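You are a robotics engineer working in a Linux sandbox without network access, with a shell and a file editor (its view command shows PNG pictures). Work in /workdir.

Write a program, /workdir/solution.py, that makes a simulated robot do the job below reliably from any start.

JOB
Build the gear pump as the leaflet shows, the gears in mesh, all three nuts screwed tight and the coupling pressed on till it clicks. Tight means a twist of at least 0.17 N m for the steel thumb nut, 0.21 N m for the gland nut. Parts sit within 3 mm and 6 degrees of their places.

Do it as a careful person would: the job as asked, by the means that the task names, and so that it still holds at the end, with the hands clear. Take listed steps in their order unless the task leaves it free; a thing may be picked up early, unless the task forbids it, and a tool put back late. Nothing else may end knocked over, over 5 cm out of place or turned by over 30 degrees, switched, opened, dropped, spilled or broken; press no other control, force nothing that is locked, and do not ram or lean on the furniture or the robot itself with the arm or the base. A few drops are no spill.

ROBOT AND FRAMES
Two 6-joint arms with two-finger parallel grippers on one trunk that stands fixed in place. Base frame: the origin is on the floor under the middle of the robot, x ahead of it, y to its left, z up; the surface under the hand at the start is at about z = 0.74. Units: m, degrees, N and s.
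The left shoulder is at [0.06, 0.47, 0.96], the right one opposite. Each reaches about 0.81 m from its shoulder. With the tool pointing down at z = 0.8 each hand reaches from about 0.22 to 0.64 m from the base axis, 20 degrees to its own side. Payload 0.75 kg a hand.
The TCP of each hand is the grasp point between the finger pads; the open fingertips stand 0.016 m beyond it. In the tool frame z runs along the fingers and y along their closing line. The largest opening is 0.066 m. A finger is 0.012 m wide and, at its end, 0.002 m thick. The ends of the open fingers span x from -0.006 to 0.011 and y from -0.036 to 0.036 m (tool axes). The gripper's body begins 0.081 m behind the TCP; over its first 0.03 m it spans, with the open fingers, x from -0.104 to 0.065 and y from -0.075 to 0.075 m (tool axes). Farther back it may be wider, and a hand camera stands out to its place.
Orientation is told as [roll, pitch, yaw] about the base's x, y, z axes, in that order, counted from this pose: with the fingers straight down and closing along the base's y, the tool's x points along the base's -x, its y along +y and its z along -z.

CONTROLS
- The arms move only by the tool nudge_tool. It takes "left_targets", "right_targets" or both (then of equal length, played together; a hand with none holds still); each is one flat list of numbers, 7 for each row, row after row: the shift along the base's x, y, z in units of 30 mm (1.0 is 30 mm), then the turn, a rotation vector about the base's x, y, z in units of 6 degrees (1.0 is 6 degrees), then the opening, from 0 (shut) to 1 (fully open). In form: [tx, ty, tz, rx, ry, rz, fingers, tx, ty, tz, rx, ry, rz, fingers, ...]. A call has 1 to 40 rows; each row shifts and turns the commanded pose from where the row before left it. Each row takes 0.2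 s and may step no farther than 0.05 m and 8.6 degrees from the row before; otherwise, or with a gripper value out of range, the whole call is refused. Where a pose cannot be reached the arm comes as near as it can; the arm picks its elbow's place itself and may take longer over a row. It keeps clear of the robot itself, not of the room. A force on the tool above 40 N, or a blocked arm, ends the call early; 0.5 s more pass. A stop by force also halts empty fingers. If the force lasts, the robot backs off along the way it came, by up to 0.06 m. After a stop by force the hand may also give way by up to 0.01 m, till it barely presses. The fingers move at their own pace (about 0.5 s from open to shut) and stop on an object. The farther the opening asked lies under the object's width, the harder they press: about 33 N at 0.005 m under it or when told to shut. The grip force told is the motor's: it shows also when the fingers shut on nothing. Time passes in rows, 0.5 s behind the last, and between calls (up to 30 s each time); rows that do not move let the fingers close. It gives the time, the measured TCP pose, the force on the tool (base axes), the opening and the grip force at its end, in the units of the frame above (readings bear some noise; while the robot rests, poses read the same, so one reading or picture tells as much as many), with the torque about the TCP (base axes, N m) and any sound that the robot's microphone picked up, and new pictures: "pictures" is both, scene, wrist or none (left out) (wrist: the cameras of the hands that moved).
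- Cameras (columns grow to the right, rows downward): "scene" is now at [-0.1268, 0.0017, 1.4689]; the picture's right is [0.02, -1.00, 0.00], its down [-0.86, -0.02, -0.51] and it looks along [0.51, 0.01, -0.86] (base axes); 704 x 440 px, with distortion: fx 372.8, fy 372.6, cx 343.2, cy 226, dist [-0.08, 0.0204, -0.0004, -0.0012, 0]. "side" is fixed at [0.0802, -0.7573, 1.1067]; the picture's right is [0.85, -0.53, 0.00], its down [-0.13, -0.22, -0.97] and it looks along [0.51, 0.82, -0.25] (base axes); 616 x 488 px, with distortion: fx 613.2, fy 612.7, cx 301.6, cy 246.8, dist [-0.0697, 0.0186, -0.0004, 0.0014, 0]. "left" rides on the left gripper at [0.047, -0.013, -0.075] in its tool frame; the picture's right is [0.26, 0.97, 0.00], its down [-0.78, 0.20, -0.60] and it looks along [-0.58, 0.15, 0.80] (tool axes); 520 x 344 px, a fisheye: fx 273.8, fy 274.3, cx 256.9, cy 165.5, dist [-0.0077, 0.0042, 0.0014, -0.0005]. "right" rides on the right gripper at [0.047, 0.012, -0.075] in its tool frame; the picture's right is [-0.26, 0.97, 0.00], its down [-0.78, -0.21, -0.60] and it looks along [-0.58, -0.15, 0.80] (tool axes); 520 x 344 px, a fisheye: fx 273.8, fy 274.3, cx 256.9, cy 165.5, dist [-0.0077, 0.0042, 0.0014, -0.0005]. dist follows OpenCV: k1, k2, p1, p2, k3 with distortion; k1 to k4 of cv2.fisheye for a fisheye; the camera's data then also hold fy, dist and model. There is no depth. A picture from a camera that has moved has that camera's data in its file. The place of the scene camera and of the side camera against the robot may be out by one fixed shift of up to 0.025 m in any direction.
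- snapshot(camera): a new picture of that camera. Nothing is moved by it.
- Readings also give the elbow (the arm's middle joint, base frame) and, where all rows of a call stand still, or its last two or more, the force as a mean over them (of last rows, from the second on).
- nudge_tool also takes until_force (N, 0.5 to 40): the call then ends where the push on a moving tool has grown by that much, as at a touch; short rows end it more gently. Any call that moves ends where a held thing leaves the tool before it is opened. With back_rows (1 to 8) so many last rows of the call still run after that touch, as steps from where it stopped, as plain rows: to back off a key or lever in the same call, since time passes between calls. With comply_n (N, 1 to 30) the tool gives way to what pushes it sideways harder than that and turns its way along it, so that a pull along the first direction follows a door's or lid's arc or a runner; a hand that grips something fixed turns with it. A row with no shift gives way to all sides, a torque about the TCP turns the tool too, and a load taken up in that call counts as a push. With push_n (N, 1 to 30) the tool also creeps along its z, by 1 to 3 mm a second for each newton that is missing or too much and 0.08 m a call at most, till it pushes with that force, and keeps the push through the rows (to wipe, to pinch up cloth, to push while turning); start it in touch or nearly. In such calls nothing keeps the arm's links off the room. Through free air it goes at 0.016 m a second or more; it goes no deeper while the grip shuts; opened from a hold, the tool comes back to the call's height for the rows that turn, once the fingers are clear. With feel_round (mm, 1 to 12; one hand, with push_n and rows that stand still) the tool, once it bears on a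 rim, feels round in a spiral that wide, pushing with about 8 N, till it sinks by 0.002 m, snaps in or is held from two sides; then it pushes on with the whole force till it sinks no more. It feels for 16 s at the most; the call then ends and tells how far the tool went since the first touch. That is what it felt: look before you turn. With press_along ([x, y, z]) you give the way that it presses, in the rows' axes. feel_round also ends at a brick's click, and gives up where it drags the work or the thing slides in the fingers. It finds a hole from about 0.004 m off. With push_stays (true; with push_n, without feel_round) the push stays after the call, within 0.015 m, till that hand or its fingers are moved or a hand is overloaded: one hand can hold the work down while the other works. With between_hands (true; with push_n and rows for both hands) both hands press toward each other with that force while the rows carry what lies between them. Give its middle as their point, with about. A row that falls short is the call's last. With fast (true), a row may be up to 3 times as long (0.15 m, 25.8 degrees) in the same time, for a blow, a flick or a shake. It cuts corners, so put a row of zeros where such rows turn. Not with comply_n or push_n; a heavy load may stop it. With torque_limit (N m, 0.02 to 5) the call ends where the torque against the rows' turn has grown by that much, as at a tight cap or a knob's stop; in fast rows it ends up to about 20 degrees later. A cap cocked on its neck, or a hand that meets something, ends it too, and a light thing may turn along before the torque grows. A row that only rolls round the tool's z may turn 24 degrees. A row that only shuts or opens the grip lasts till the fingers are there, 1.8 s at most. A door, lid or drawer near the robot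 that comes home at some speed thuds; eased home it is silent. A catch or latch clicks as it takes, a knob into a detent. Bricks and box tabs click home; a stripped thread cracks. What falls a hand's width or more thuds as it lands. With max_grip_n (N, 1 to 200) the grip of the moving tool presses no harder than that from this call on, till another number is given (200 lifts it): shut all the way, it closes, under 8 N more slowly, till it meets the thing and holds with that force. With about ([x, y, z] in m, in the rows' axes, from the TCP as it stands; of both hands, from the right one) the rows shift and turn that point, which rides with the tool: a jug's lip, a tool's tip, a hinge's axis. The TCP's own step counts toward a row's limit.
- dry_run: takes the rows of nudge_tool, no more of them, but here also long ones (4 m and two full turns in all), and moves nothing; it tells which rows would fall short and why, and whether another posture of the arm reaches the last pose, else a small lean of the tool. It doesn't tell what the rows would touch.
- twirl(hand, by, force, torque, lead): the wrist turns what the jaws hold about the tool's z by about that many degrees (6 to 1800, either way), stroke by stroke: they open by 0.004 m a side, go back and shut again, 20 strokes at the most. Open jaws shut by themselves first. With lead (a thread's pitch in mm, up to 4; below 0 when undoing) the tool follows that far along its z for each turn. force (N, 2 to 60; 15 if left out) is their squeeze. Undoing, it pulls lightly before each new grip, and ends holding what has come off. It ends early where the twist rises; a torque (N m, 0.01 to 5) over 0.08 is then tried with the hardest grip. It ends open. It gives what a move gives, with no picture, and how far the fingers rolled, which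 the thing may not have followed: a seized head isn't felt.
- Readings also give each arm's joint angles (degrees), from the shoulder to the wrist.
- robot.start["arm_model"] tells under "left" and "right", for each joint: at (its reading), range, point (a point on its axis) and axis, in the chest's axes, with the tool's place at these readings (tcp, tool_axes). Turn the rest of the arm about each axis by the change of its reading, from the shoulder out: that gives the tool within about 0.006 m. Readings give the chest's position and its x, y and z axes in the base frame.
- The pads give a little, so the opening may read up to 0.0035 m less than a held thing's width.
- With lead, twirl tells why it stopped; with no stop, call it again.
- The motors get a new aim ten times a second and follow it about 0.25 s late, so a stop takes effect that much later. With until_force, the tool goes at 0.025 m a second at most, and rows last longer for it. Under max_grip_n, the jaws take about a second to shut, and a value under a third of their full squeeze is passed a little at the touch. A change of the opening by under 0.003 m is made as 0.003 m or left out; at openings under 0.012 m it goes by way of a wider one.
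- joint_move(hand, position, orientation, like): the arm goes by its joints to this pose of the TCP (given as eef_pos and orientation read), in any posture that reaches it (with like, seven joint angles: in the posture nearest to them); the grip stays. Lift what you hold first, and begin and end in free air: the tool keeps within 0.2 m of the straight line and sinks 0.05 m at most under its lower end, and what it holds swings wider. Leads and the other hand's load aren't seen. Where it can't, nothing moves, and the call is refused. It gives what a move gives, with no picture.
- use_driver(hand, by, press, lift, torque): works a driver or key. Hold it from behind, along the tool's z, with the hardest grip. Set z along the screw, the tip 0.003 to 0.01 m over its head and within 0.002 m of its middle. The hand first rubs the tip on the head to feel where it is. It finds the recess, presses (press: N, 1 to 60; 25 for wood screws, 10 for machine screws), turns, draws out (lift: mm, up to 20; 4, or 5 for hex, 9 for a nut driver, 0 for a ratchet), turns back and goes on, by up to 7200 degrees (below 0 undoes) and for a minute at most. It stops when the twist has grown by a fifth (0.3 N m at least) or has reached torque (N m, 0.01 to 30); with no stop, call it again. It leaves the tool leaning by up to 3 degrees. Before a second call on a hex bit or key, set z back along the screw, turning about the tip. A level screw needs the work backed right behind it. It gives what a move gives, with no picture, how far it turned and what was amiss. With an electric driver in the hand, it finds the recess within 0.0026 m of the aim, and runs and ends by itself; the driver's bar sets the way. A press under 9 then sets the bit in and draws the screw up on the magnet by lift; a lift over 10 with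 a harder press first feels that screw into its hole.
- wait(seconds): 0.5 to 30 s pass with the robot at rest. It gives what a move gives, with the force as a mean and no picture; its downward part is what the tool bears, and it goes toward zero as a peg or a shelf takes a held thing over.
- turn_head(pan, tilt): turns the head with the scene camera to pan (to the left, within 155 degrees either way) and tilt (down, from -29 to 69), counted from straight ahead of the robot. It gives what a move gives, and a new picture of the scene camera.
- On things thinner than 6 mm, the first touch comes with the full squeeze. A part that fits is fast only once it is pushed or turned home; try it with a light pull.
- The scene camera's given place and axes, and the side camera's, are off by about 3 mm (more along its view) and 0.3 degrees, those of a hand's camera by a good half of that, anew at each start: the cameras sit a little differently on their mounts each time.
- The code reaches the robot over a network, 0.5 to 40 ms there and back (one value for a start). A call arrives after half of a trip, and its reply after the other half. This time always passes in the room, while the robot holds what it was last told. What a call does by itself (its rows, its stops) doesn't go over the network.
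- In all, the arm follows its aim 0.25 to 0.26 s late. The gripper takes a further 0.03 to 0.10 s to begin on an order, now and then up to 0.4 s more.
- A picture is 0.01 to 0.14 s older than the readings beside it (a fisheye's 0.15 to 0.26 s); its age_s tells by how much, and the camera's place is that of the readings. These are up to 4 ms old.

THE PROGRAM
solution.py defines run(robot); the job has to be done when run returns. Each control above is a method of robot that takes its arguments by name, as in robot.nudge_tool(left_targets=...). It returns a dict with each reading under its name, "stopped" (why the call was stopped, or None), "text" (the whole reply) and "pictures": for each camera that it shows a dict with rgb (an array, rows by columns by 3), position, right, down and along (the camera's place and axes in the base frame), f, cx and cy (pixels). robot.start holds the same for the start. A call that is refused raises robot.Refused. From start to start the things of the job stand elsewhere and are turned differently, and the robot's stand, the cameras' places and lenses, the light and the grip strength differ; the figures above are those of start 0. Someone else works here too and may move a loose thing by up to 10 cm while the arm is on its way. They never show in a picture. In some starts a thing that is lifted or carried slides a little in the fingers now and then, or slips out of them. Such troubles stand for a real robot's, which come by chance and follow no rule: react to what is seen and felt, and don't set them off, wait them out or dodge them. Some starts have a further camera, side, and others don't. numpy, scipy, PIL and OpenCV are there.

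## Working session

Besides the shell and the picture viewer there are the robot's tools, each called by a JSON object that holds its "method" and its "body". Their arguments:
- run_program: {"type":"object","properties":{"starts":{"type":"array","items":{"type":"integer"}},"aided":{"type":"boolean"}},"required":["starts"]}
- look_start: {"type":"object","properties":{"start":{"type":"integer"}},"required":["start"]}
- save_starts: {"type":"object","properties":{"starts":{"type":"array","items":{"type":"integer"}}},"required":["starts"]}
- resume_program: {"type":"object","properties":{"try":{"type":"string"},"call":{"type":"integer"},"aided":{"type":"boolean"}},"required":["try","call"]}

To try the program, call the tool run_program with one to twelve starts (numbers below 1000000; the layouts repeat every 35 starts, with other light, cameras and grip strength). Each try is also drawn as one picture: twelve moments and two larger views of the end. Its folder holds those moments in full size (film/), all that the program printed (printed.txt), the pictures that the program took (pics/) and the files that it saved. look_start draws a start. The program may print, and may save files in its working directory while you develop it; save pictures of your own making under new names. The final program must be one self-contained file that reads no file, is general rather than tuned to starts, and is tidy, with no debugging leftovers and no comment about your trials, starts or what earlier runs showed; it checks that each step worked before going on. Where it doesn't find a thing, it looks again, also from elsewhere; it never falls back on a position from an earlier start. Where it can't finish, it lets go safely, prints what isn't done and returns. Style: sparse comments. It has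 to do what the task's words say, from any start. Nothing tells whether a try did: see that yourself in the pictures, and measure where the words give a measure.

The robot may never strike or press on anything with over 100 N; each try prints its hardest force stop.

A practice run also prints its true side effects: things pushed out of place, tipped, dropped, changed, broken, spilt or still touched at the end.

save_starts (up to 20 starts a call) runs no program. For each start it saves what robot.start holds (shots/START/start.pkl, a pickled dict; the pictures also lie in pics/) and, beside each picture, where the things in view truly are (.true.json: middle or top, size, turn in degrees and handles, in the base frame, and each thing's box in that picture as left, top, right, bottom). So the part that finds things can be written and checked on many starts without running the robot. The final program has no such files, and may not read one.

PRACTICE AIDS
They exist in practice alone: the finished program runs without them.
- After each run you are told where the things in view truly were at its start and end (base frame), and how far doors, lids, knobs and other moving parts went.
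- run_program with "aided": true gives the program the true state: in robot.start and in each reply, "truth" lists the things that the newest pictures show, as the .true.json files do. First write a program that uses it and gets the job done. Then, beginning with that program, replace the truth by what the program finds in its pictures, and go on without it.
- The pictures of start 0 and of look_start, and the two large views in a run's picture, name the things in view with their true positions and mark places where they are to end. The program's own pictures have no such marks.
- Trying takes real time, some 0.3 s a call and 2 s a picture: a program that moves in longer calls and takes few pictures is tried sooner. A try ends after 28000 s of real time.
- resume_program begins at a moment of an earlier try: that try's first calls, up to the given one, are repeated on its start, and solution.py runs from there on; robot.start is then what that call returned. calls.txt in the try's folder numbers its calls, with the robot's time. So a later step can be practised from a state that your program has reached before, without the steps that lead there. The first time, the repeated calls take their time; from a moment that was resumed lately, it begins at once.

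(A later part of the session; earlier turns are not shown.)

```bash
cd /workdir && cat src/e_arm.py src/f_plan.py
```

```text
# ---------------------------------------------------------------- the arms

class Trouble(Exception):
    """A step didn't work."""


class Arm:
    """Moves one soft arm to true poses: each joint is led by as much as weight and friction hold it back."""

    OPEN = 0.066
    DROOP = np.array([0, 1.0, 0.73, 7.4, 3.7, 0]) * DEG
    PLAY = np.array([0.11, 0.21, 0.3, 0.1, 0.15, 0.1]) * DEG
    PLAY_BY_LOAD = np.array([0, 0.51, 0, 0, 0, 0]) * DEG
    GIVE = np.array([0, 0.28, 0.17, 0.3, 0.4, 5.0]) * DEG
    weight, centre = 0.0, np.zeros(3)

    def __init__(self, robot, side):
        self.robot, self.side = robot, side
        self.chain = Chain(robot.start, side)
        self.trim = np.zeros(12)
        self.trim_cov = np.diag(np.array([0.02, 0.08, 0.08, 0.06, 0.06, 0.03, 0.03, 0.1, 0.08, 0.05, 0.05, 0.05]) * DEG) ** 2
        self.opening = self.OPEN
        self.note(robot.start)
        self.aim, self.lost = self.q + self.band(self.q)[0], True
        picture = robot.start["pictures"][side]
        self.lens = inv(self.chain.read(self.q)) @ View(picture).pose
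        self.lens_doubt = spread(1.2, 1.2, 2, 0.12, 0.12, 0.12)
        self.find_lens(picture)

    def note(self, reply):
        self.reply = reply
        self.q = self.chain.angles(reply, self.side)
        self.pose = self.chain.true(self.q)
        self.width = reply[self.side + "_grip_width"]
        self.squeeze = reply[self.side + "_grasp_force"]
        self.force = np.array(reply.get(self.side + "_mean force", reply[self.side + "_wrist_force"]))

    def find_lens(self, picture):
        """Finds how the camera sits on the hand from the edges of the fingers."""
        view, A = View(picture), adjoint(self.lens)
        view.pose = self.lens
        found = fit(view, HERE, A @ self.lens_doubt @ A.T, [(finger_shape(self.width), HERE)], search=12, reach=5)
        if found.support > 0.7:
            self.lens = inv(found.pose) @ self.lens
            self.lens_doubt = np.linalg.inv(np.linalg.inv(self.lens_doubt) + A.T @ found.info @ A)

    def look(self):
        self.drive([], still=1, pictures="wrist")
        view = View(self.reply["pictures"][self.side])
        view.pose = self.pose @ self.lens
        for hull in finger_hulls(self.width):
            view.cover(apply(inv(self.lens), hull))
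        return view

    def band(self, q):
        """Middle and half width of the range of leads within which each joint stays put."""
        load = self.chain.load(q)
        cargo = self.GIVE * self.weight * self.chain.lever(q, self.centre) if self.weight else 0
        return (self.DROOP * load + cargo + self.trim[:6],
                self.PLAY + self.PLAY_BY_LOAD * np.abs(load + cargo / DEG * 0.6) + self.trim[6:])

    def carry(self, weight, centre=np.zeros(3)):
        """Tells of a load in the hand; what is learnt under it is forgotten with it."""
        if self.weight:
            self.trim, self.trim_cov = self.bare
        self.bare = self.trim.copy(), self.trim_cov.copy()
        self.weight, self.centre = weight, centre

    def learn_band(self, ways):
        k = np.nonzero(ways)[0]
        middle, half = self.band(self.q)
        back = np.linalg.pinv(self.chain.forward(self.q)[1])[k]
        noise = back @ spread(0.6, 0.6, 0.6, 0.23, 0.23, 0.23) @ back.T + np.eye(len(k)) * (0.06 * DEG) ** 2
        H = np.c_[np.eye(6), np.diag(ways)][k]
        self.trim_cov[:6, :6] += np.eye(6) * (0.015 * DEG) ** 2
        self.trim_cov += np.diag(np.array([0, 2, 1, 1, 1, 2, 0, 0, 0, 0, 0, 0]) * 0.01 * DEG * self.weight) ** 2
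        miss, cov = (self.aim - self.q - middle - half * ways)[k], H @ self.trim_cov @ H.T + noise
        if len(k) and miss @ np.linalg.solve(cov, miss) < 25:
            gain = self.trim_cov @ H.T @ np.linalg.inv(cov)
            self.trim += gain @ miss
            self.trim_cov -= gain @ H @ self.trim_cov

    def drive(self, aims, still=0, **options):
        """Sends commanded joint angles as rows; says why the call was stopped, if it was."""
        rows, last = [], self.chain.read(self.aim)
        for aim in aims:
            T = self.chain.read(aim)
            row = np.r_[(T[:3, 3] - last[:3, 3]) / 0.03, rotvec(T[:3, :3] @ last[:3, :3].T) / (6 * DEG)]
            n = int(max(np.linalg.norm(row[:3]) / 1.6, np.linalg.norm(row[3:]) / 1.4)) + 1
            rows += [row / n] * n
            last, self.aim = T, aim
        rows += [np.zeros(6)] * still
        for k in range(0, len(rows), 40):
            flat = [round(float(v), 5) for row in rows[k:k + 40] for v in (*row, self.opening / self.OPEN)]
            self.note(self.robot.nudge_tool(**{self.side + "_targets": flat}, **options))
            if self.reply["stopped"] or "is now the" in self.reply["text"]:
                stopped = self.reply["stopped"] or "out of reach"
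                self.jump(self.q)
                return stopped
        return None

    def track(self, path, free=True, **options):
        """Follows a path of joint angles, taking up each joint's friction ahead of its motion."""
        at, aims, least = self.q, [], 0.06 * DEG
        ways = np.zeros(6)
        for k, q in enumerate(path):
            ahead = path[min(k + 2, len(path) - 1)] - at
            ways = np.where(np.abs(ahead) > least, np.sign(ahead), ways)
            middle, half = self.band(q)
            if k == 0 and np.abs(self.q + middle + half * ways - self.aim).max() > 0.5 * DEG:
                aims.append(self.q + middle + 0.8 * half * ways)
            aims.append(q + middle + half * ways)
            at = q
        before = self.q
        stopped = self.drive(aims, **options)
        if free and not stopped:
            self.learn_band(ways * (ways * (self.q - before) > 0.1 * DEG))
        return stopped

    def follow(self, poses, **options):
        path = [self.q]
        for pose in poses:
            path.append(self.chain.solve(pose, path[-1], self.chain.true))
            if path[-1] is None:
                raise Trouble(f"the {self.side} arm can't reach a pose")
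        return self.track(path[1:], **options)

    def line(self, goal, pace=0.015, **options):
        """A straight way, pace metres a row."""
        start = self.pose
        shift, turn = goal[:3, 3] - start[:3, 3], rotvec(goal[:3, :3] @ start[:3, :3].T)
        n = int(max(np.linalg.norm(shift) / pace, np.linalg.norm(turn) / (7 * DEG))) + 1
        return self.follow([frame(start[:3, 3] + shift * t, rot(turn * t) @ start[:3, :3])
                            for t in np.arange(1, n + 1) / n], **options)

    def slide(self, shift, pace=0.002, **options):
        """Shifts the commanded pose as it is."""
        n, start = int(np.linalg.norm(shift) / pace) + 1, self.chain.read(self.aim)
        aims = [self.aim]
        for k in range(n):
            aims.append(self.chain.solve(shifted(start, np.multiply(shift, (k + 1) / n)), aims[-1]))
            if aims[-1] is None:
                raise Trouble(f"the {self.side} arm can't reach a pose")
        return self.drive(aims[1:], **options)

    def jump(self, q):
        """Goes by the joints; this also makes the commanded pose known again."""
        middle, half = self.band(q)
        self.aim = q + middle + half * np.sign(q - self.q) * (np.abs(q - self.q) > 0.1 * DEG)
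        T = self.chain.read(self.aim)
        self.note(self.robot.joint_move(
            hand=self.side, position=T[:3, 3].tolist(), like=np.insert(self.aim / DEG, 2, 0).tolist(),
            orientation=Rotation.from_matrix(T[:3, :3] @ DOWN).as_euler("xyz", degrees=True).tolist()))
        self.lost = bool(self.reply["stopped"])
        if self.lost:
            self.aim = self.q.copy()

    def grip(self, width, **options):
        self.opening = float(np.clip(width, 0, self.OPEN))
        self.drive([], still=1, **options)


# ---------------------------------------------------------------- where a hand may go

def pinch(point, heading, lean, ahead=0.5 * MM):
    """Tool pose whose lowest finger corners are level with point and a little short of it."""
    T = leaning(np.zeros(3), heading, lean)
    return shifted(T, point - apply(T, TIP) - ahead * np.array([np.cos(heading), np.sin(heading), 0]))


def viewpoint(arm, target, heading, lean, distance):
    """Tool pose whose camera sees target just ahead of the fingertips."""
    T, eye = leaning(np.zeros(3), heading, lean), arm.lens[:3, 3]
    return shifted(T, target - apply(T, eye + unit(np.array([0.016, 0, 0.016]) - eye) * distance))


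class Hand:
    """The hand's hulls at one opening, for telling how near it comes to things."""

    def __init__(self, width):
        hulls = finger_hulls(width) + HAND_HULLS
        self.margins = np.array([0, 0, 2, 2, 2, 2]) * MM
        self.planes = [np.unique(ConvexHull(hull).equations.round(6), axis=0) for hull in hulls]
        self.corners = np.vstack(hulls[2:])

    def clearance(self, pose, cloud, table):
        local = apply(inv(pose), cloud[np.linalg.norm(cloud - apply(pose, [0, 0, -0.06]), axis=1) < 0.16])
        gaps = [(local @ planes[:, :3].T + planes[:, 3]).max(1).min(initial=1.0) for planes in self.planes]
        return min((gaps - self.margins).min(), apply(pose, self.corners)[:, 2].min() - table - 4 * MM)


def strain(arm, pose):
    """How awkward a pose is for an arm: 0 is easy, infinite is not to be taken."""
    stretch = arm.chain.stretch(pose)
    if stretch > 0.61:
        return np.inf
    q = arm.chain.posture(pose)
    if q is None:
        return np.inf
    elbow, twist, bend, roll = q[2] / DEG, abs(q[3]) / DEG, q[4] / DEG, abs(q[5]) / DEG
    if elbow < 33 or elbow > 150 or twist > 125 or bend < 17 or bend > 115 or roll > 160:
        return np.inf
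    return max(0, 62 - elbow) ** 2 / 300 + max(0, 35 - bend) ** 2 / 150 + (twist / 90) ** 2


def best_heading(arm, place, lean, hand, cloud, table, headings=None):
    """The cost and heading of the best of the poses place(heading, lean)."""
    toward = place(0, lean)[:3, 3] - arm.chain.shoulder
    if headings is None:
        headings = np.arctan2(toward[1], toward[0]) + np.arange(-72, 73, 9) * DEG
    best = np.inf, None
    for heading in headings:
        pose = place(heading, lean)
        cost = strain(arm, pose)
        if cost < best[0]:
            gap = hand.clearance(pose, cloud, table) / MM
            cost += np.inf if gap < 1.5 else max(0, 7 - gap) ** 2 / 5
        if cost < best[0]:
            best = cost, heading
    return best
```

```bash
cd /workdir && cat src/g_work.py lib1.py
```

```text
# ---------------------------------------------------------------- handling

class Thing:
    """Something on the table; width is what the jaws span, grip the fingertips' height over its foot."""

    def __init__(self, name, shape, pose=None, width=0.0, grip=0.0):
        self.name, self.shape, self.pose, self.width, self.grip = name, shape, pose, width * MM, grip * MM

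    def grasp(self, pose, heading, lean):
        return pinch(apply(pose, [0, 0, self.grip]), heading, lean)


class Bench:
    """Both arms and what is known of the things."""

    def __init__(self, robot):
        self.robot = robot
        self.left, self.right = Arm(robot, "left"), Arm(robot, "right")
        self.jig, self.things = None, []

    @property
    def table(self):
        return self.jig.pose[2, 3]

    def on_jig(self, x, y, z, yaw=0.0):
        return self.jig.pose @ upright(np.array([x, y, z]) * MM, yaw)

    def cloud(self, but=None):
        return np.vstack([apply(t.pose, t.shape.cloud) for t in self.things if t is not but and t.pose is not None])

    def screens(self, view, *but):
        eye = view.pose[:3, 3]
        return [(t.shape, t.pose) for t in self.things
                if t not in but and t.pose is not None and np.linalg.norm(t.pose[:3, 3] - eye) < 0.25]

    def travel(self, arm, goal, level=0.0):
        """Rises, crosses over everything and comes to rest at or above goal."""
        level = max(level, self.table + 0.15)

        def raised(pose):
            pose = shifted(pose, UP * max(0, level - pose[2, 3]))
            while arm.chain.stretch(pose) > 0.594:
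                pose = shifted(pose, unit(arm.chain.shoulder - pose[:3, 3]) * [1, 1, 0] * 0.002)
            return pose

        if arm.pose[2, 3] < level - 0.01:
            arm.line(raised(arm.pose), 0.025)
        if arm.lost:
            arm.jump(arm.chain.posture(shifted(raised(arm.pose), UP * 0.004)))
        start, end = arm.q, arm.chain.posture(raised(goal))
        way = [arm.chain.true(start + (end - start) * t) for t in np.linspace(0, 1, 6)]
        n = int(sum(max(np.linalg.norm(d[:3]) / 0.028, np.linalg.norm(d[3:]) / (6 * DEG))
                    for d in (unstep(inv(a) @ b) for a, b in zip(way, way[1:])))) + 2
        t = np.arange(1, n + 1) / n
        return arm.follow([raised(arm.chain.true(start + (end - start) * s)) for s in (t + 3 * t ** 2 - 2 * t ** 3) / 2])

    def park(self, arm):
        side = np.sign(arm.chain.shoulder[1])
        self.travel(arm, leaning([0.3, side * 0.42, 1.0], 0, 0))

    def see_jig(self, arm, view=None):
        """Corrects the arm's errors by a picture of the jig and of what sits on it."""
        view = view or arm.look()
        doubt = arm.chain.doubt(arm.q, self.jig.pose)[1]
        far = np.trace(doubt[:3, :3]) > (4 * MM) ** 2
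        things, screens = [(JIG, HERE)], self.screens(view, self.jig)
        found = fit(view, self.jig.pose, 4 * doubt + spread(0.5, 0.5, 0.5, 0.2, 0.2, 0.2), things, screens,
                    *((55, 8, 6) if far else (8, 2, 4)))
        found = fit(view, found.pose, spread(5, 5, 5, 2, 2, 2), things, screens, reach=3)
        debug('jig', view, self.jig.pose, found, things, screens)
        if found.support > 0.55:
            arm.chain.learn(arm.q, self.jig.pose, found)
            arm.pose = arm.chain.true(arm.q)
            view.pose = arm.pose @ arm.lens
        return found.support > 0.55

    def calibrate(self, arm):
        side = np.sign(arm.chain.shoulder[1])
        for heading, lean, distance in ((40, 8, 0.22), (10, 14, 0.2), (72, 20, 0.19), (42, -8, 0.2), (40, 30, 0.17)):
            goal = viewpoint(arm, self.on_jig(0, 0, 30)[:3, 3], -side * heading * DEG, lean * DEG, distance)
            self.travel(arm, goal, self.table + 0.14)
            self.see_jig(arm)

    def plan(self, arm, thing, seat, leans=(25, 30, 35, 40, 44), slack=7 * MM):
        """The lean and the two headings for taking a thing to seat."""
        cloud, best = self.cloud(thing), (np.inf, None)
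        wide, narrow = Hand(thing.width + 10 * MM), Hand(thing.width + slack)
        for lean in np.array(leans) * DEG:
            put = best_heading(arm, lambda h, a: thing.grasp(seat, h, a), lean, narrow, cloud, self.table)
            if put[0] < best[0]:
                take = best_heading(arm, lambda h, a: thing.grasp(thing.pose, h, a), lean, wide, cloud, self.table)
                best = min(best, (put[0] + 0.5 * take[0], (lean, take[1], put[1])), key=lambda b: b[0])
        return best[1]

    def spot(self, arm, thing, doubt, search):
        """Finds a standing thing anew in the hand's picture."""
        view = arm.look()
        things, screens = [(thing.shape, HERE)], self.screens(view, thing)
        found = fit(view, thing.pose, doubt, things, screens, search)
        debug(thing.name, view, thing.pose, found, things, screens)
        if found.support > 0.45:
            thing.pose = found.pose
        return found.support > 0.45

    def descend(self, arm, goal, point=np.zeros(3), gain=0.6, pace=0.002, **options):
        """Goes on down to goal's height, mending part of the sideways miss of a point on the tool."""
        miss = apply(goal, point) - apply(arm.pose, point)
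        return arm.slide(miss * [gain, gain, 1], pace, **options)

    def take(self, arm, thing, heading, lean):
        def over(height):
            return shifted(thing.grasp(thing.pose, heading, lean), UP * height)

        arm.opening = min(thing.width + 16 * MM, arm.OPEN)
        self.travel(arm, over(0))
        arm.line(shifted(over(0.045), -over(0)[:3, 2] * [0.02, 0.02, 0]), 0.02)
        self.spot(arm, thing, spread(4, 4, 0.7, 0.2, 0.2, 3), 22)
        arm.line(over(0.03))
        arm.line(over(0.016), 0.005)
        self.spot(arm, thing, spread(1, 1, 0.7, 0.2, 0.2, 1), 6)
        self.descend(arm, over(0), pace=0.004)
        self.spot(arm, thing, spread(0.6, 0.6, 0.7, 0.2, 0.2, 1), 0)
        arm.grip(0)
        held = inv(arm.pose) @ thing.pose
        report(arm, over(0), 'shut')
        return held
def lift(B,A,th,held):
    A.line(shifted(A.pose,[0,0,.02]),.005);A.line(shifted(A.pose,[0,0,.03]),.015);th.pose=None
    return centred(inhand(B,A,th,held,A.look()))
def peg(B,A,th,held,S,depth,tilt,back,hover=8,tries=5,need=2.5):
    def at(x,y,z,t):return S@frame(np.array([x,y,z])*MM,rot([0,t*DEG,0]))@inv(held)
    def where():
        T=inv(S)@A.pose@held;return np.r_[T[:3,3]/MM,rotvec(T[:3,:3])[1]/DEG,A.force[2]].round(1)
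    B.travel(A,at(-back,0,45,tilt));A.line(at(-back,0,25,tilt));B.see_jig(A)
    for k in range(tries):
        A.line(at(-back,0,hover+8,tilt),.005);A.line(at(-back,0,hover,tilt),.004);v=A.look();B.see_jig(A,v);held=centred(inhand(B,A,th,held,v));print('  hover',A.robot.n,where(),tru(A.robot,th.name,S[:3,3]))
        B.descend(A,at(-back,0,2.5,tilt),held[:3,3]);print('  near',where())
        B.descend(A,at(-back,0,-3,tilt),held[:3,3]);w=where();print('  land',w)
        for j in range(2):
            if w[2]>-need and w[0]<.8 and back:
                d=(1.8-w[0])*MM;A.slide(S[:3,0]*d-UP*.3*d,.0006);w=where();print('  sweep',w)
        if w[2]<-need*.7:
            T=inv(S)@A.pose@held;A.follow([at(0,0,w[2]-1+(-depth-w[2]+1)*u,tilt*(1-u)) for u in np.linspace(0,1,7)[1:]],free=False);w=where()
            A.look();print('  in',w,tru(A.robot,th.name,S[:3,3]))
            if w[2]<-need:return held
        A.line(shifted(A.pose,[0,0,.012]),.004)
    raise Trouble('not in')
def release(B,A,th,S,gap=7):
    A.grip(th.width+gap*MM);A.line(shifted(A.pose,[0,0,.02]),.005);A.line(shifted(A.pose,[0,0,.025]),.015);dump(A.look(),[]);print('  released',tru(A.robot,th.name,S[:3,3]))
```

```bash
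cd /workdir && cat lib2.py lib3.py
```

```text
class Mouth:
    """Where a point on the tool is to go in; offsets are outward from the shoulder, across and up."""
    def __init__(self, arm, goal, point, way=None):
        self.arm, self.goal, self.point = arm, goal, point
        out = unit((apply(goal, point) - arm.chain.shoulder) * [1, 1, 0]) if way is None else rot(UP * way)[:, 0]
        self.axes = np.array([out, np.cross(UP, out), UP]) * MM
    def at(self, *offset):
        return shifted(self.goal, np.array(offset) @ self.axes)
    def miss(self):
        return self.axes @ (apply(self.arm.pose, self.point) - apply(self.goal, self.point)) / MM ** 2
    def say(self,tag):
        print(f'   {tag:6s} #{self.arm.robot.n}',self.miss().round(1),(rotvec(self.arm.pose[:3,:3]@self.goal[:3,:3].T)/DEG).round(1),self.arm.force.round(0)[2])
def peck(B,m,side=0,short=1.5,need=2,over=3.5,sweep=2.0):
    A=m.arm
    A.line(m.at(-short-2,side,14),.006);A.line(m.at(-short-1,side,7),.004);m.say('hover')
    for _ in range(2):
        B.descend(A,m.at(-short,side,min(2.5,m.miss()[2]-1)),m.point,.8);m.say('near')
        if m.miss()[2]<2 or abs(m.miss()[1]-side)<.6:break
    for _ in range(3):
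        B.descend(A,m.at(-short,side,-over),m.point);m.say('land')
        if m.miss()[2]<.7:break
    for _ in range(2):
        w=m.miss()
        if w[2]>-need and w[0]<sweep-1:
            A.slide(np.array([sweep-w[0],.5*(side-w[1]),-.3*(sweep-w[0])])@m.axes,.0006);m.say('sweep')
    return m.miss()[2]<-need
def take_case(B,R,th):
    lean=45*DEG;P=np.array([0,-45.5,2.5])*MM
    def G(pose,z=0):return shifted(pinch(apply(pose,P),yaw_of(pose),lean,0),[0,0,z*MM])
    R.opening=.058
    B.travel(R,viewpoint(R,th.pose[:3,3],30*DEG,15*DEG,.19));B.spot(R,th,spread(4,4,.7,.2,.2,3),20)
    B.travel(R,G(th.pose));R.line(G(th.pose,45));B.spot(R,th,spread(1,1,.7,.2,.2,1),6)
    R.line(G(th.pose,20),.005);B.spot(R,th,spread(1,1,.7,.2,.2,1),6)
    B.descend(R,G(th.pose),pace=.004);report(R,G(th.pose),'down');B.spot(R,th,spread(1,1,.7,.2,.2,1),0)
    R.grip(0);report(R,G(th.pose),'shut');B.spot(R,th,spread(2,2,.7,.2,.2,2),8);held=inv(R.pose)@th.pose
    R.carry(4.5,apply(held,[0,0,.008]))
    R.line(shifted(R.pose,[0,0,.02]),.005);R.line(shifted(R.pose,[0,0,.04]),.01)
    th.pose=R.pose@held;B.spot(R,th,spread(1,1,1,2,2,1),8);return inv(R.pose)@th.pose
def plan2(B,arm,th,seat,leans,period=None,opening=None,slack=7*MM,takes=None,puts=None):
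    """lean, take heading, put heading; period: the thing's yaw matters modulo period"""
    cloud=B.cloud(th);wide,narrow=Hand(opening or th.width+10*MM),Hand(th.width+slack);best=(np.inf,None)
    for lean in np.array(leans)*DEG:
        G=lambda pose:(lambda h,a:th.grasp(pose,h,a))
        if period is None:
            put=best_heading(arm,G(seat),lean,narrow,cloud,B.table,puts)
            if put[0]<best[0]:
                take=best_heading(arm,G(th.pose),lean,wide,cloud,B.table,takes);best=min(best,(put[0]+.5*take[0],(lean,take[1],put[1])),key=lambda b:b[0])
            continue
        toward=seat[:3,3]-arm.chain.shoulder
        for h in (puts if puts is not None else np.arctan2(toward[1],toward[0])+np.arange(-63,64,9)*DEG):
            put=best_heading(arm,G(seat),lean,narrow,cloud,B.table,[h])
            if put[0]<best[0]:
                hs=h+wrap(yaw_of(th.pose)-yaw_of(seat),period)+(np.arange(-3,4)*period if period<1 else np.zeros(1))
                take=best_heading(arm,G(th.pose),lean,wide,cloud,B.table,hs);best=min(best,(put[0]+.5*take[0],(lean,take[1],h)),key=lambda b:b[0])
    return best
def grasp(self,pose,heading,lean):return pinch(apply(pose,[*getattr(self,'handle',(0,0)),self.grip]),heading,lean)
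Thing.grasp=grasp
def take_plate(B,A,th,heading,lean,opening,weight):
    rel=heading-yaw_of(th.pose)
    def G(z=0):return shifted(th.grasp(th.pose,yaw_of(th.pose)+rel,lean),[0,0,z*MM])
    A.opening=opening
    B.travel(A,G());A.line(shifted(G(70),-G()[:3,2]*[.03,.03,0]),.02);B.spot(A,th,spread(4,4,.7,.2,.2,3),20)
    A.line(G(40));A.line(G(22),.005);B.spot(A,th,spread(1,1,.7,.2,.2,1),6)
    B.descend(A,G(),pace=.004);report(A,G(),'down');B.spot(A,th,spread(1,1,.7,.2,.2,1),0)
    A.grip(0);report(A,G(),'shut');B.spot(A,th,spread(2,2,.7,.2,.2,2),8);held=inv(A.pose)@th.pose
    A.carry(weight,apply(held,[0,0,.008]))
    A.line(shifted(A.pose,[0,0,.02]),.005);A.line(shifted(A.pose,[0,0,.03]),.01)
    th.pose=A.pose@held;B.spot(A,th,spread(1,1,1,2,2,1),8);h2=inv(A.pose)@th.pose;print('  slid',show(unstep(inv(held)@h2)));th.pose=None;return h2
def put_down(B,A,th,held,spot,opening):
    G=lambda z:shifted(spot,[0,0,z*MM])@inv(held)
    B.travel(A,G(0));A.line(G(25));A.line(G(10),.005);B.descend(A,G(-1.5),pace=.003);report(A,G(0),'put')
    T=A.pose@held;th.pose=upright([*T[:2,3],B.table],yaw_of(T))
    A.grip(opening);A.carry(0);A.line(shifted(A.pose,[0,0,.03]),.006);A.line(shifted(A.pose,[0,0,.03]))
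def rake(B,m,side=0,short=4,reach=3.5,press=3,need=2.5):
    A=m.arm
    A.line(m.at(-short-.7,side,4),.003);m.say('near')
    side-=.5*(m.miss()[1]-side)
    A.follow([m.at(-short+.1*k,side,4-(4+press)*k/4) for k in range(1,5)],free=False);m.say('land');x=-short+.4
    while m.miss()[2]>-1 and m.miss()[0]<reach and x<reach+4:
        A.slide(np.array([1.5,.5*(side-m.miss()[1]),-.4])@m.axes,.0004);x+=1.5;m.say('rake')
    w=m.miss()
    if -need-1<w[2]<=-1:
        A.follow([m.at(w[0],w[1],w[2]-k) for k in(3,4,5)],free=False);m.say('press')
    return m.miss()[2]<-need

def centred(held,grip=0):
    P=frame([0,0,grip]);T=held@P;z=T[:3,2];R=rot(np.cross(z,unit(z*[1,0,1])))@T[:3,:3]
    return frame(T[:3,3]*[1,0,1],R)@inv(P)
def inhand2(B,A,th,held,v,spin=0.01):
    P=frame([0,0,th.grip+4*MM]);g=A.pose@held@P;things=[(th.shape,inv(P))];sc=B.screens(v,th)
    R=np.kron(np.eye(2),g[:3,:3].T@upright([0,0,0],np.arctan2(A.pose[1,1],A.pose[0,1])-np.pi/2)[:3,:3])
    f=fit(v,g,R@spread(.5,.3,.5,.7,5,spin)@R.T,things,sc,search=4);debug('held '+th.name,v,g,f,things,sc)
    return centred(inv(A.pose)@f.pose@inv(P),th.grip+4*MM)
def tipped(S,foot,way,tilt):
    """S tilted about its local point foot, the top toward way"""
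    p=apply(S,foot);return frame(p,rot(rot(UP*way)[:,1]*tilt*DEG))@frame(-p)@S
def hanging(m,offset,shoulder):
    """m.at(offset), pitched about the point so that the shoulder stays at the given angle"""
    A=m.arm;G=m.at(*offset);p=apply(G,m.point)
    pitched=lambda t:frame(p,rot(m.axes[1]/MM*t*DEG))@frame(-p)@G
    a,b=(A.chain.solve(pitched(t),A.q,A.chain.true)[1] for t in(0,1))
    return pitched(np.clip((shoulder-a)/(b-a),-3,3))
class Belief:
    GRID=np.mgrid[-4:4.1:.2,-4:4.1:.2]
    def __init__(s,capture):
        r2=(s.GRID**2).sum(0);s.p=.8*np.exp(-r2/2/.7**2)/.7**2+.2*np.exp(-r2/2/1.8**2)/1.8**2;s.capture=capture
    def missed(s,w):
        d=np.hypot(s.GRID[0]-w[0],s.GRID[1]-w[1]);s.p=s.p*(1-.85/(1+np.exp((d-s.capture)/.15)))
    def best(s):
        k=np.unravel_index(ndimage.gaussian_filter(s.p,4,mode='constant').argmax(),s.p.shape);return s.GRID[:,k[0],k[1]]
def pecks(B,m,tries=14):
    A=m.arm;b=Belief(1.2);bias=np.zeros(2);rest=A.chain.solve(m.at(-.5,0,1),A.q,A.chain.true)[1]
    for k in range(tries):
        aim=b.best();s=max(A.q[1],rest)
        up=4
        for _ in range(3):
            w=m.miss();A.follow([hanging(m,[*w[:2],max(w[2],2)],s),hanging(m,[*(w[:2]+aim+bias)/2,up],s),hanging(m,[*aim+bias,up],s)],free=False);m.say('up')
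            if m.miss()[2]>1.5:break
            up+=3
        s=max(A.q[1],rest);z=m.miss()[2]
        A.follow([hanging(m,[*aim+bias,h],s) for h in np.linspace(z,-6,6)[1:]],free=False);m.say('land');w=m.miss()
        if -2.5<w[2]<-1 or w[2]>1.2:
            A.follow([hanging(m,[*w[:2],h],s) for h in(-7,-9)],free=False);m.say('press');w=m.miss()
        if w[2]<-2.5:return True
        print('     aim',aim,bias,tru(A.robot,'drive',apply(m.goal,m.point)))
        b.missed(w);bias+=.4*(aim-w[:2])
    return False
def heading_of(T):return np.arctan2(T[1,1],T[0,1])-np.pi/2
def nut_truth(robot,name,at):
    T=[t for t in robot.last.get('truth',[]) if name in t['name']]
    if not T:return 'unseen'
    t=min(T,key=lambda t:np.linalg.norm(np.array(t['centre'])-at));return ((np.array(t['centre'])-at)[:2]/MM).round(0).tolist(),t['yaw'],t['tilt'],(np.array(t['foot_top_z'])/MM-740).round(0).tolist()
def fetch(B,A,th,lean,weight=.3):
    c,h=best_heading(A,lambda h,a:th.grasp(th.pose,h,a),lean,Hand(th.width+.016),B.cloud(th),B.table);print(th.name,c,h/DEG)
    held=centred(B.take(A,th,h,lean),th.grip);A.carry(weight,held[:3,3])
    A.line(shifted(A.pose,[0,0,.02]),.004);A.line(shifted(A.pose,[0,0,.03]),.015);th.pose=None
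    return inhand2(B,A,th,held,A.look())
def sweep(B,A,th,seats,lean,gap=1.5):
    """widest range of headings for turning"""
    toward=seats[0][:3,3]-A.chain.shoulder;mid=np.arctan2(toward[1],toward[0]);hand=Hand(th.width+8*MM);cloud=B.cloud(th);ok=[]
    hs=mid+np.arange(-55,56,5)*DEG
    for h in hs:
        good=True
        for S in seats:
            G=th.grasp(S,h,lean);q=A.chain.posture(G)
            good=good and q is not None and q[2]>44*DEG and q[4]>20*DEG and hand.clearance(G,cloud,B.table)>gap*MM
        ok.append(good)
    lab,n=ndimage.label(ok);k=np.nonzero(lab==1+np.argmax([(lab==i+1).sum() for i in range(n)]))[0]
    return hs[k[-1]],hs[k[0]]
def screw(B,A,th,y,z,lean,h1,h2,most=40,slips=6,floor=60):
    robot=B.robot;at=B.on_jig(0,y,0)[:3,3]
    def about(h,z):return th.grasp(B.on_jig(0,y,z),h,lean)
    def arc(a,b,z0,z1):return [about(a+(b-a)*t,z0+(z1-z0)*t) for t in np.linspace(0,1,int(abs(b-a)/DEG/7.8)+2)[1:]]
    def say(tag):
        print(f'  {tag:6s} #{robot.n} t{A.reply["time"]:.0f}',((A.pose[:3,3]-about(heading_of(A.pose),z)[:3,3])/MM).round(1),'lag',round(wrap(heading_of(A.pose)-h2)/DEG,1),'F',A.force.round(0),'M',A.reply[A.side+'_moment'],round(A.width/MM,1),A.squeeze,nut_truth(robot,th.name,at))
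    stuck=0
    for k in range(most):
        A.follow(arc(wrap(heading_of(A.pose)),h2,z-.3,z-1),free=False,pictures='wrist');say('turn')
        stuck+=wrap(heading_of(A.pose)-h2)>.6*DEG
        A.grip(th.width+8*MM)
        if k%4==0 or stuck:
            th.pose=B.on_jig(0,y,z);B.spot(A,th,spread(1,1,2,.5,.5,.01),5);print('     seen',show(unstep(inv(B.on_jig(0,y,0))@th.pose)))
        if stuck>=slips:break
        if not stuck:z=max(floor,z-(h1-h2)/2/np.pi)
        A.follow(arc(h2,h1,z,z));A.grip(0)
    A.line(shifted(A.pose,UP*.008-A.pose[:3,2]*.03),.008);th.pose=B.on_jig(0,y,z)
def free_spot(B,th):
    cloud=B.cloud(th)[:,:2];g=np.mgrid[.3:.5:.01,-.1:.16:.01].reshape(2,-1).T
    gap=np.array([np.linalg.norm(cloud-p,axis=1).min() for p in g]);far=np.maximum(*(np.linalg.norm(g-a.chain.shoulder[:2],axis=1) for a in(B.left,B.right)))
    return upright([*g[np.argmax(np.minimum(gap,.06)-.5*np.maximum(far,.6))],B.table])
def relay(B,A,th):
    S=free_spot(B,th);c,(lean,h1,h2)=plan2(B,A,th,S,(25,30,35,40));print('relay',S[:2,3],c,lean/DEG,h1/DEG,h2/DEG)
    held=centred(B.take(A,th,h1,lean),th.grip);A.carry(.8,held[:3,3]);A.line(shifted(A.pose,[0,0,.02]),.004);th.pose=None
    S=upright(S[:3,3],yaw_of(leaning([0,0,0],h2,lean)@held));put_down(B,A,th,held,S,th.width+.012);B.park(A)
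```

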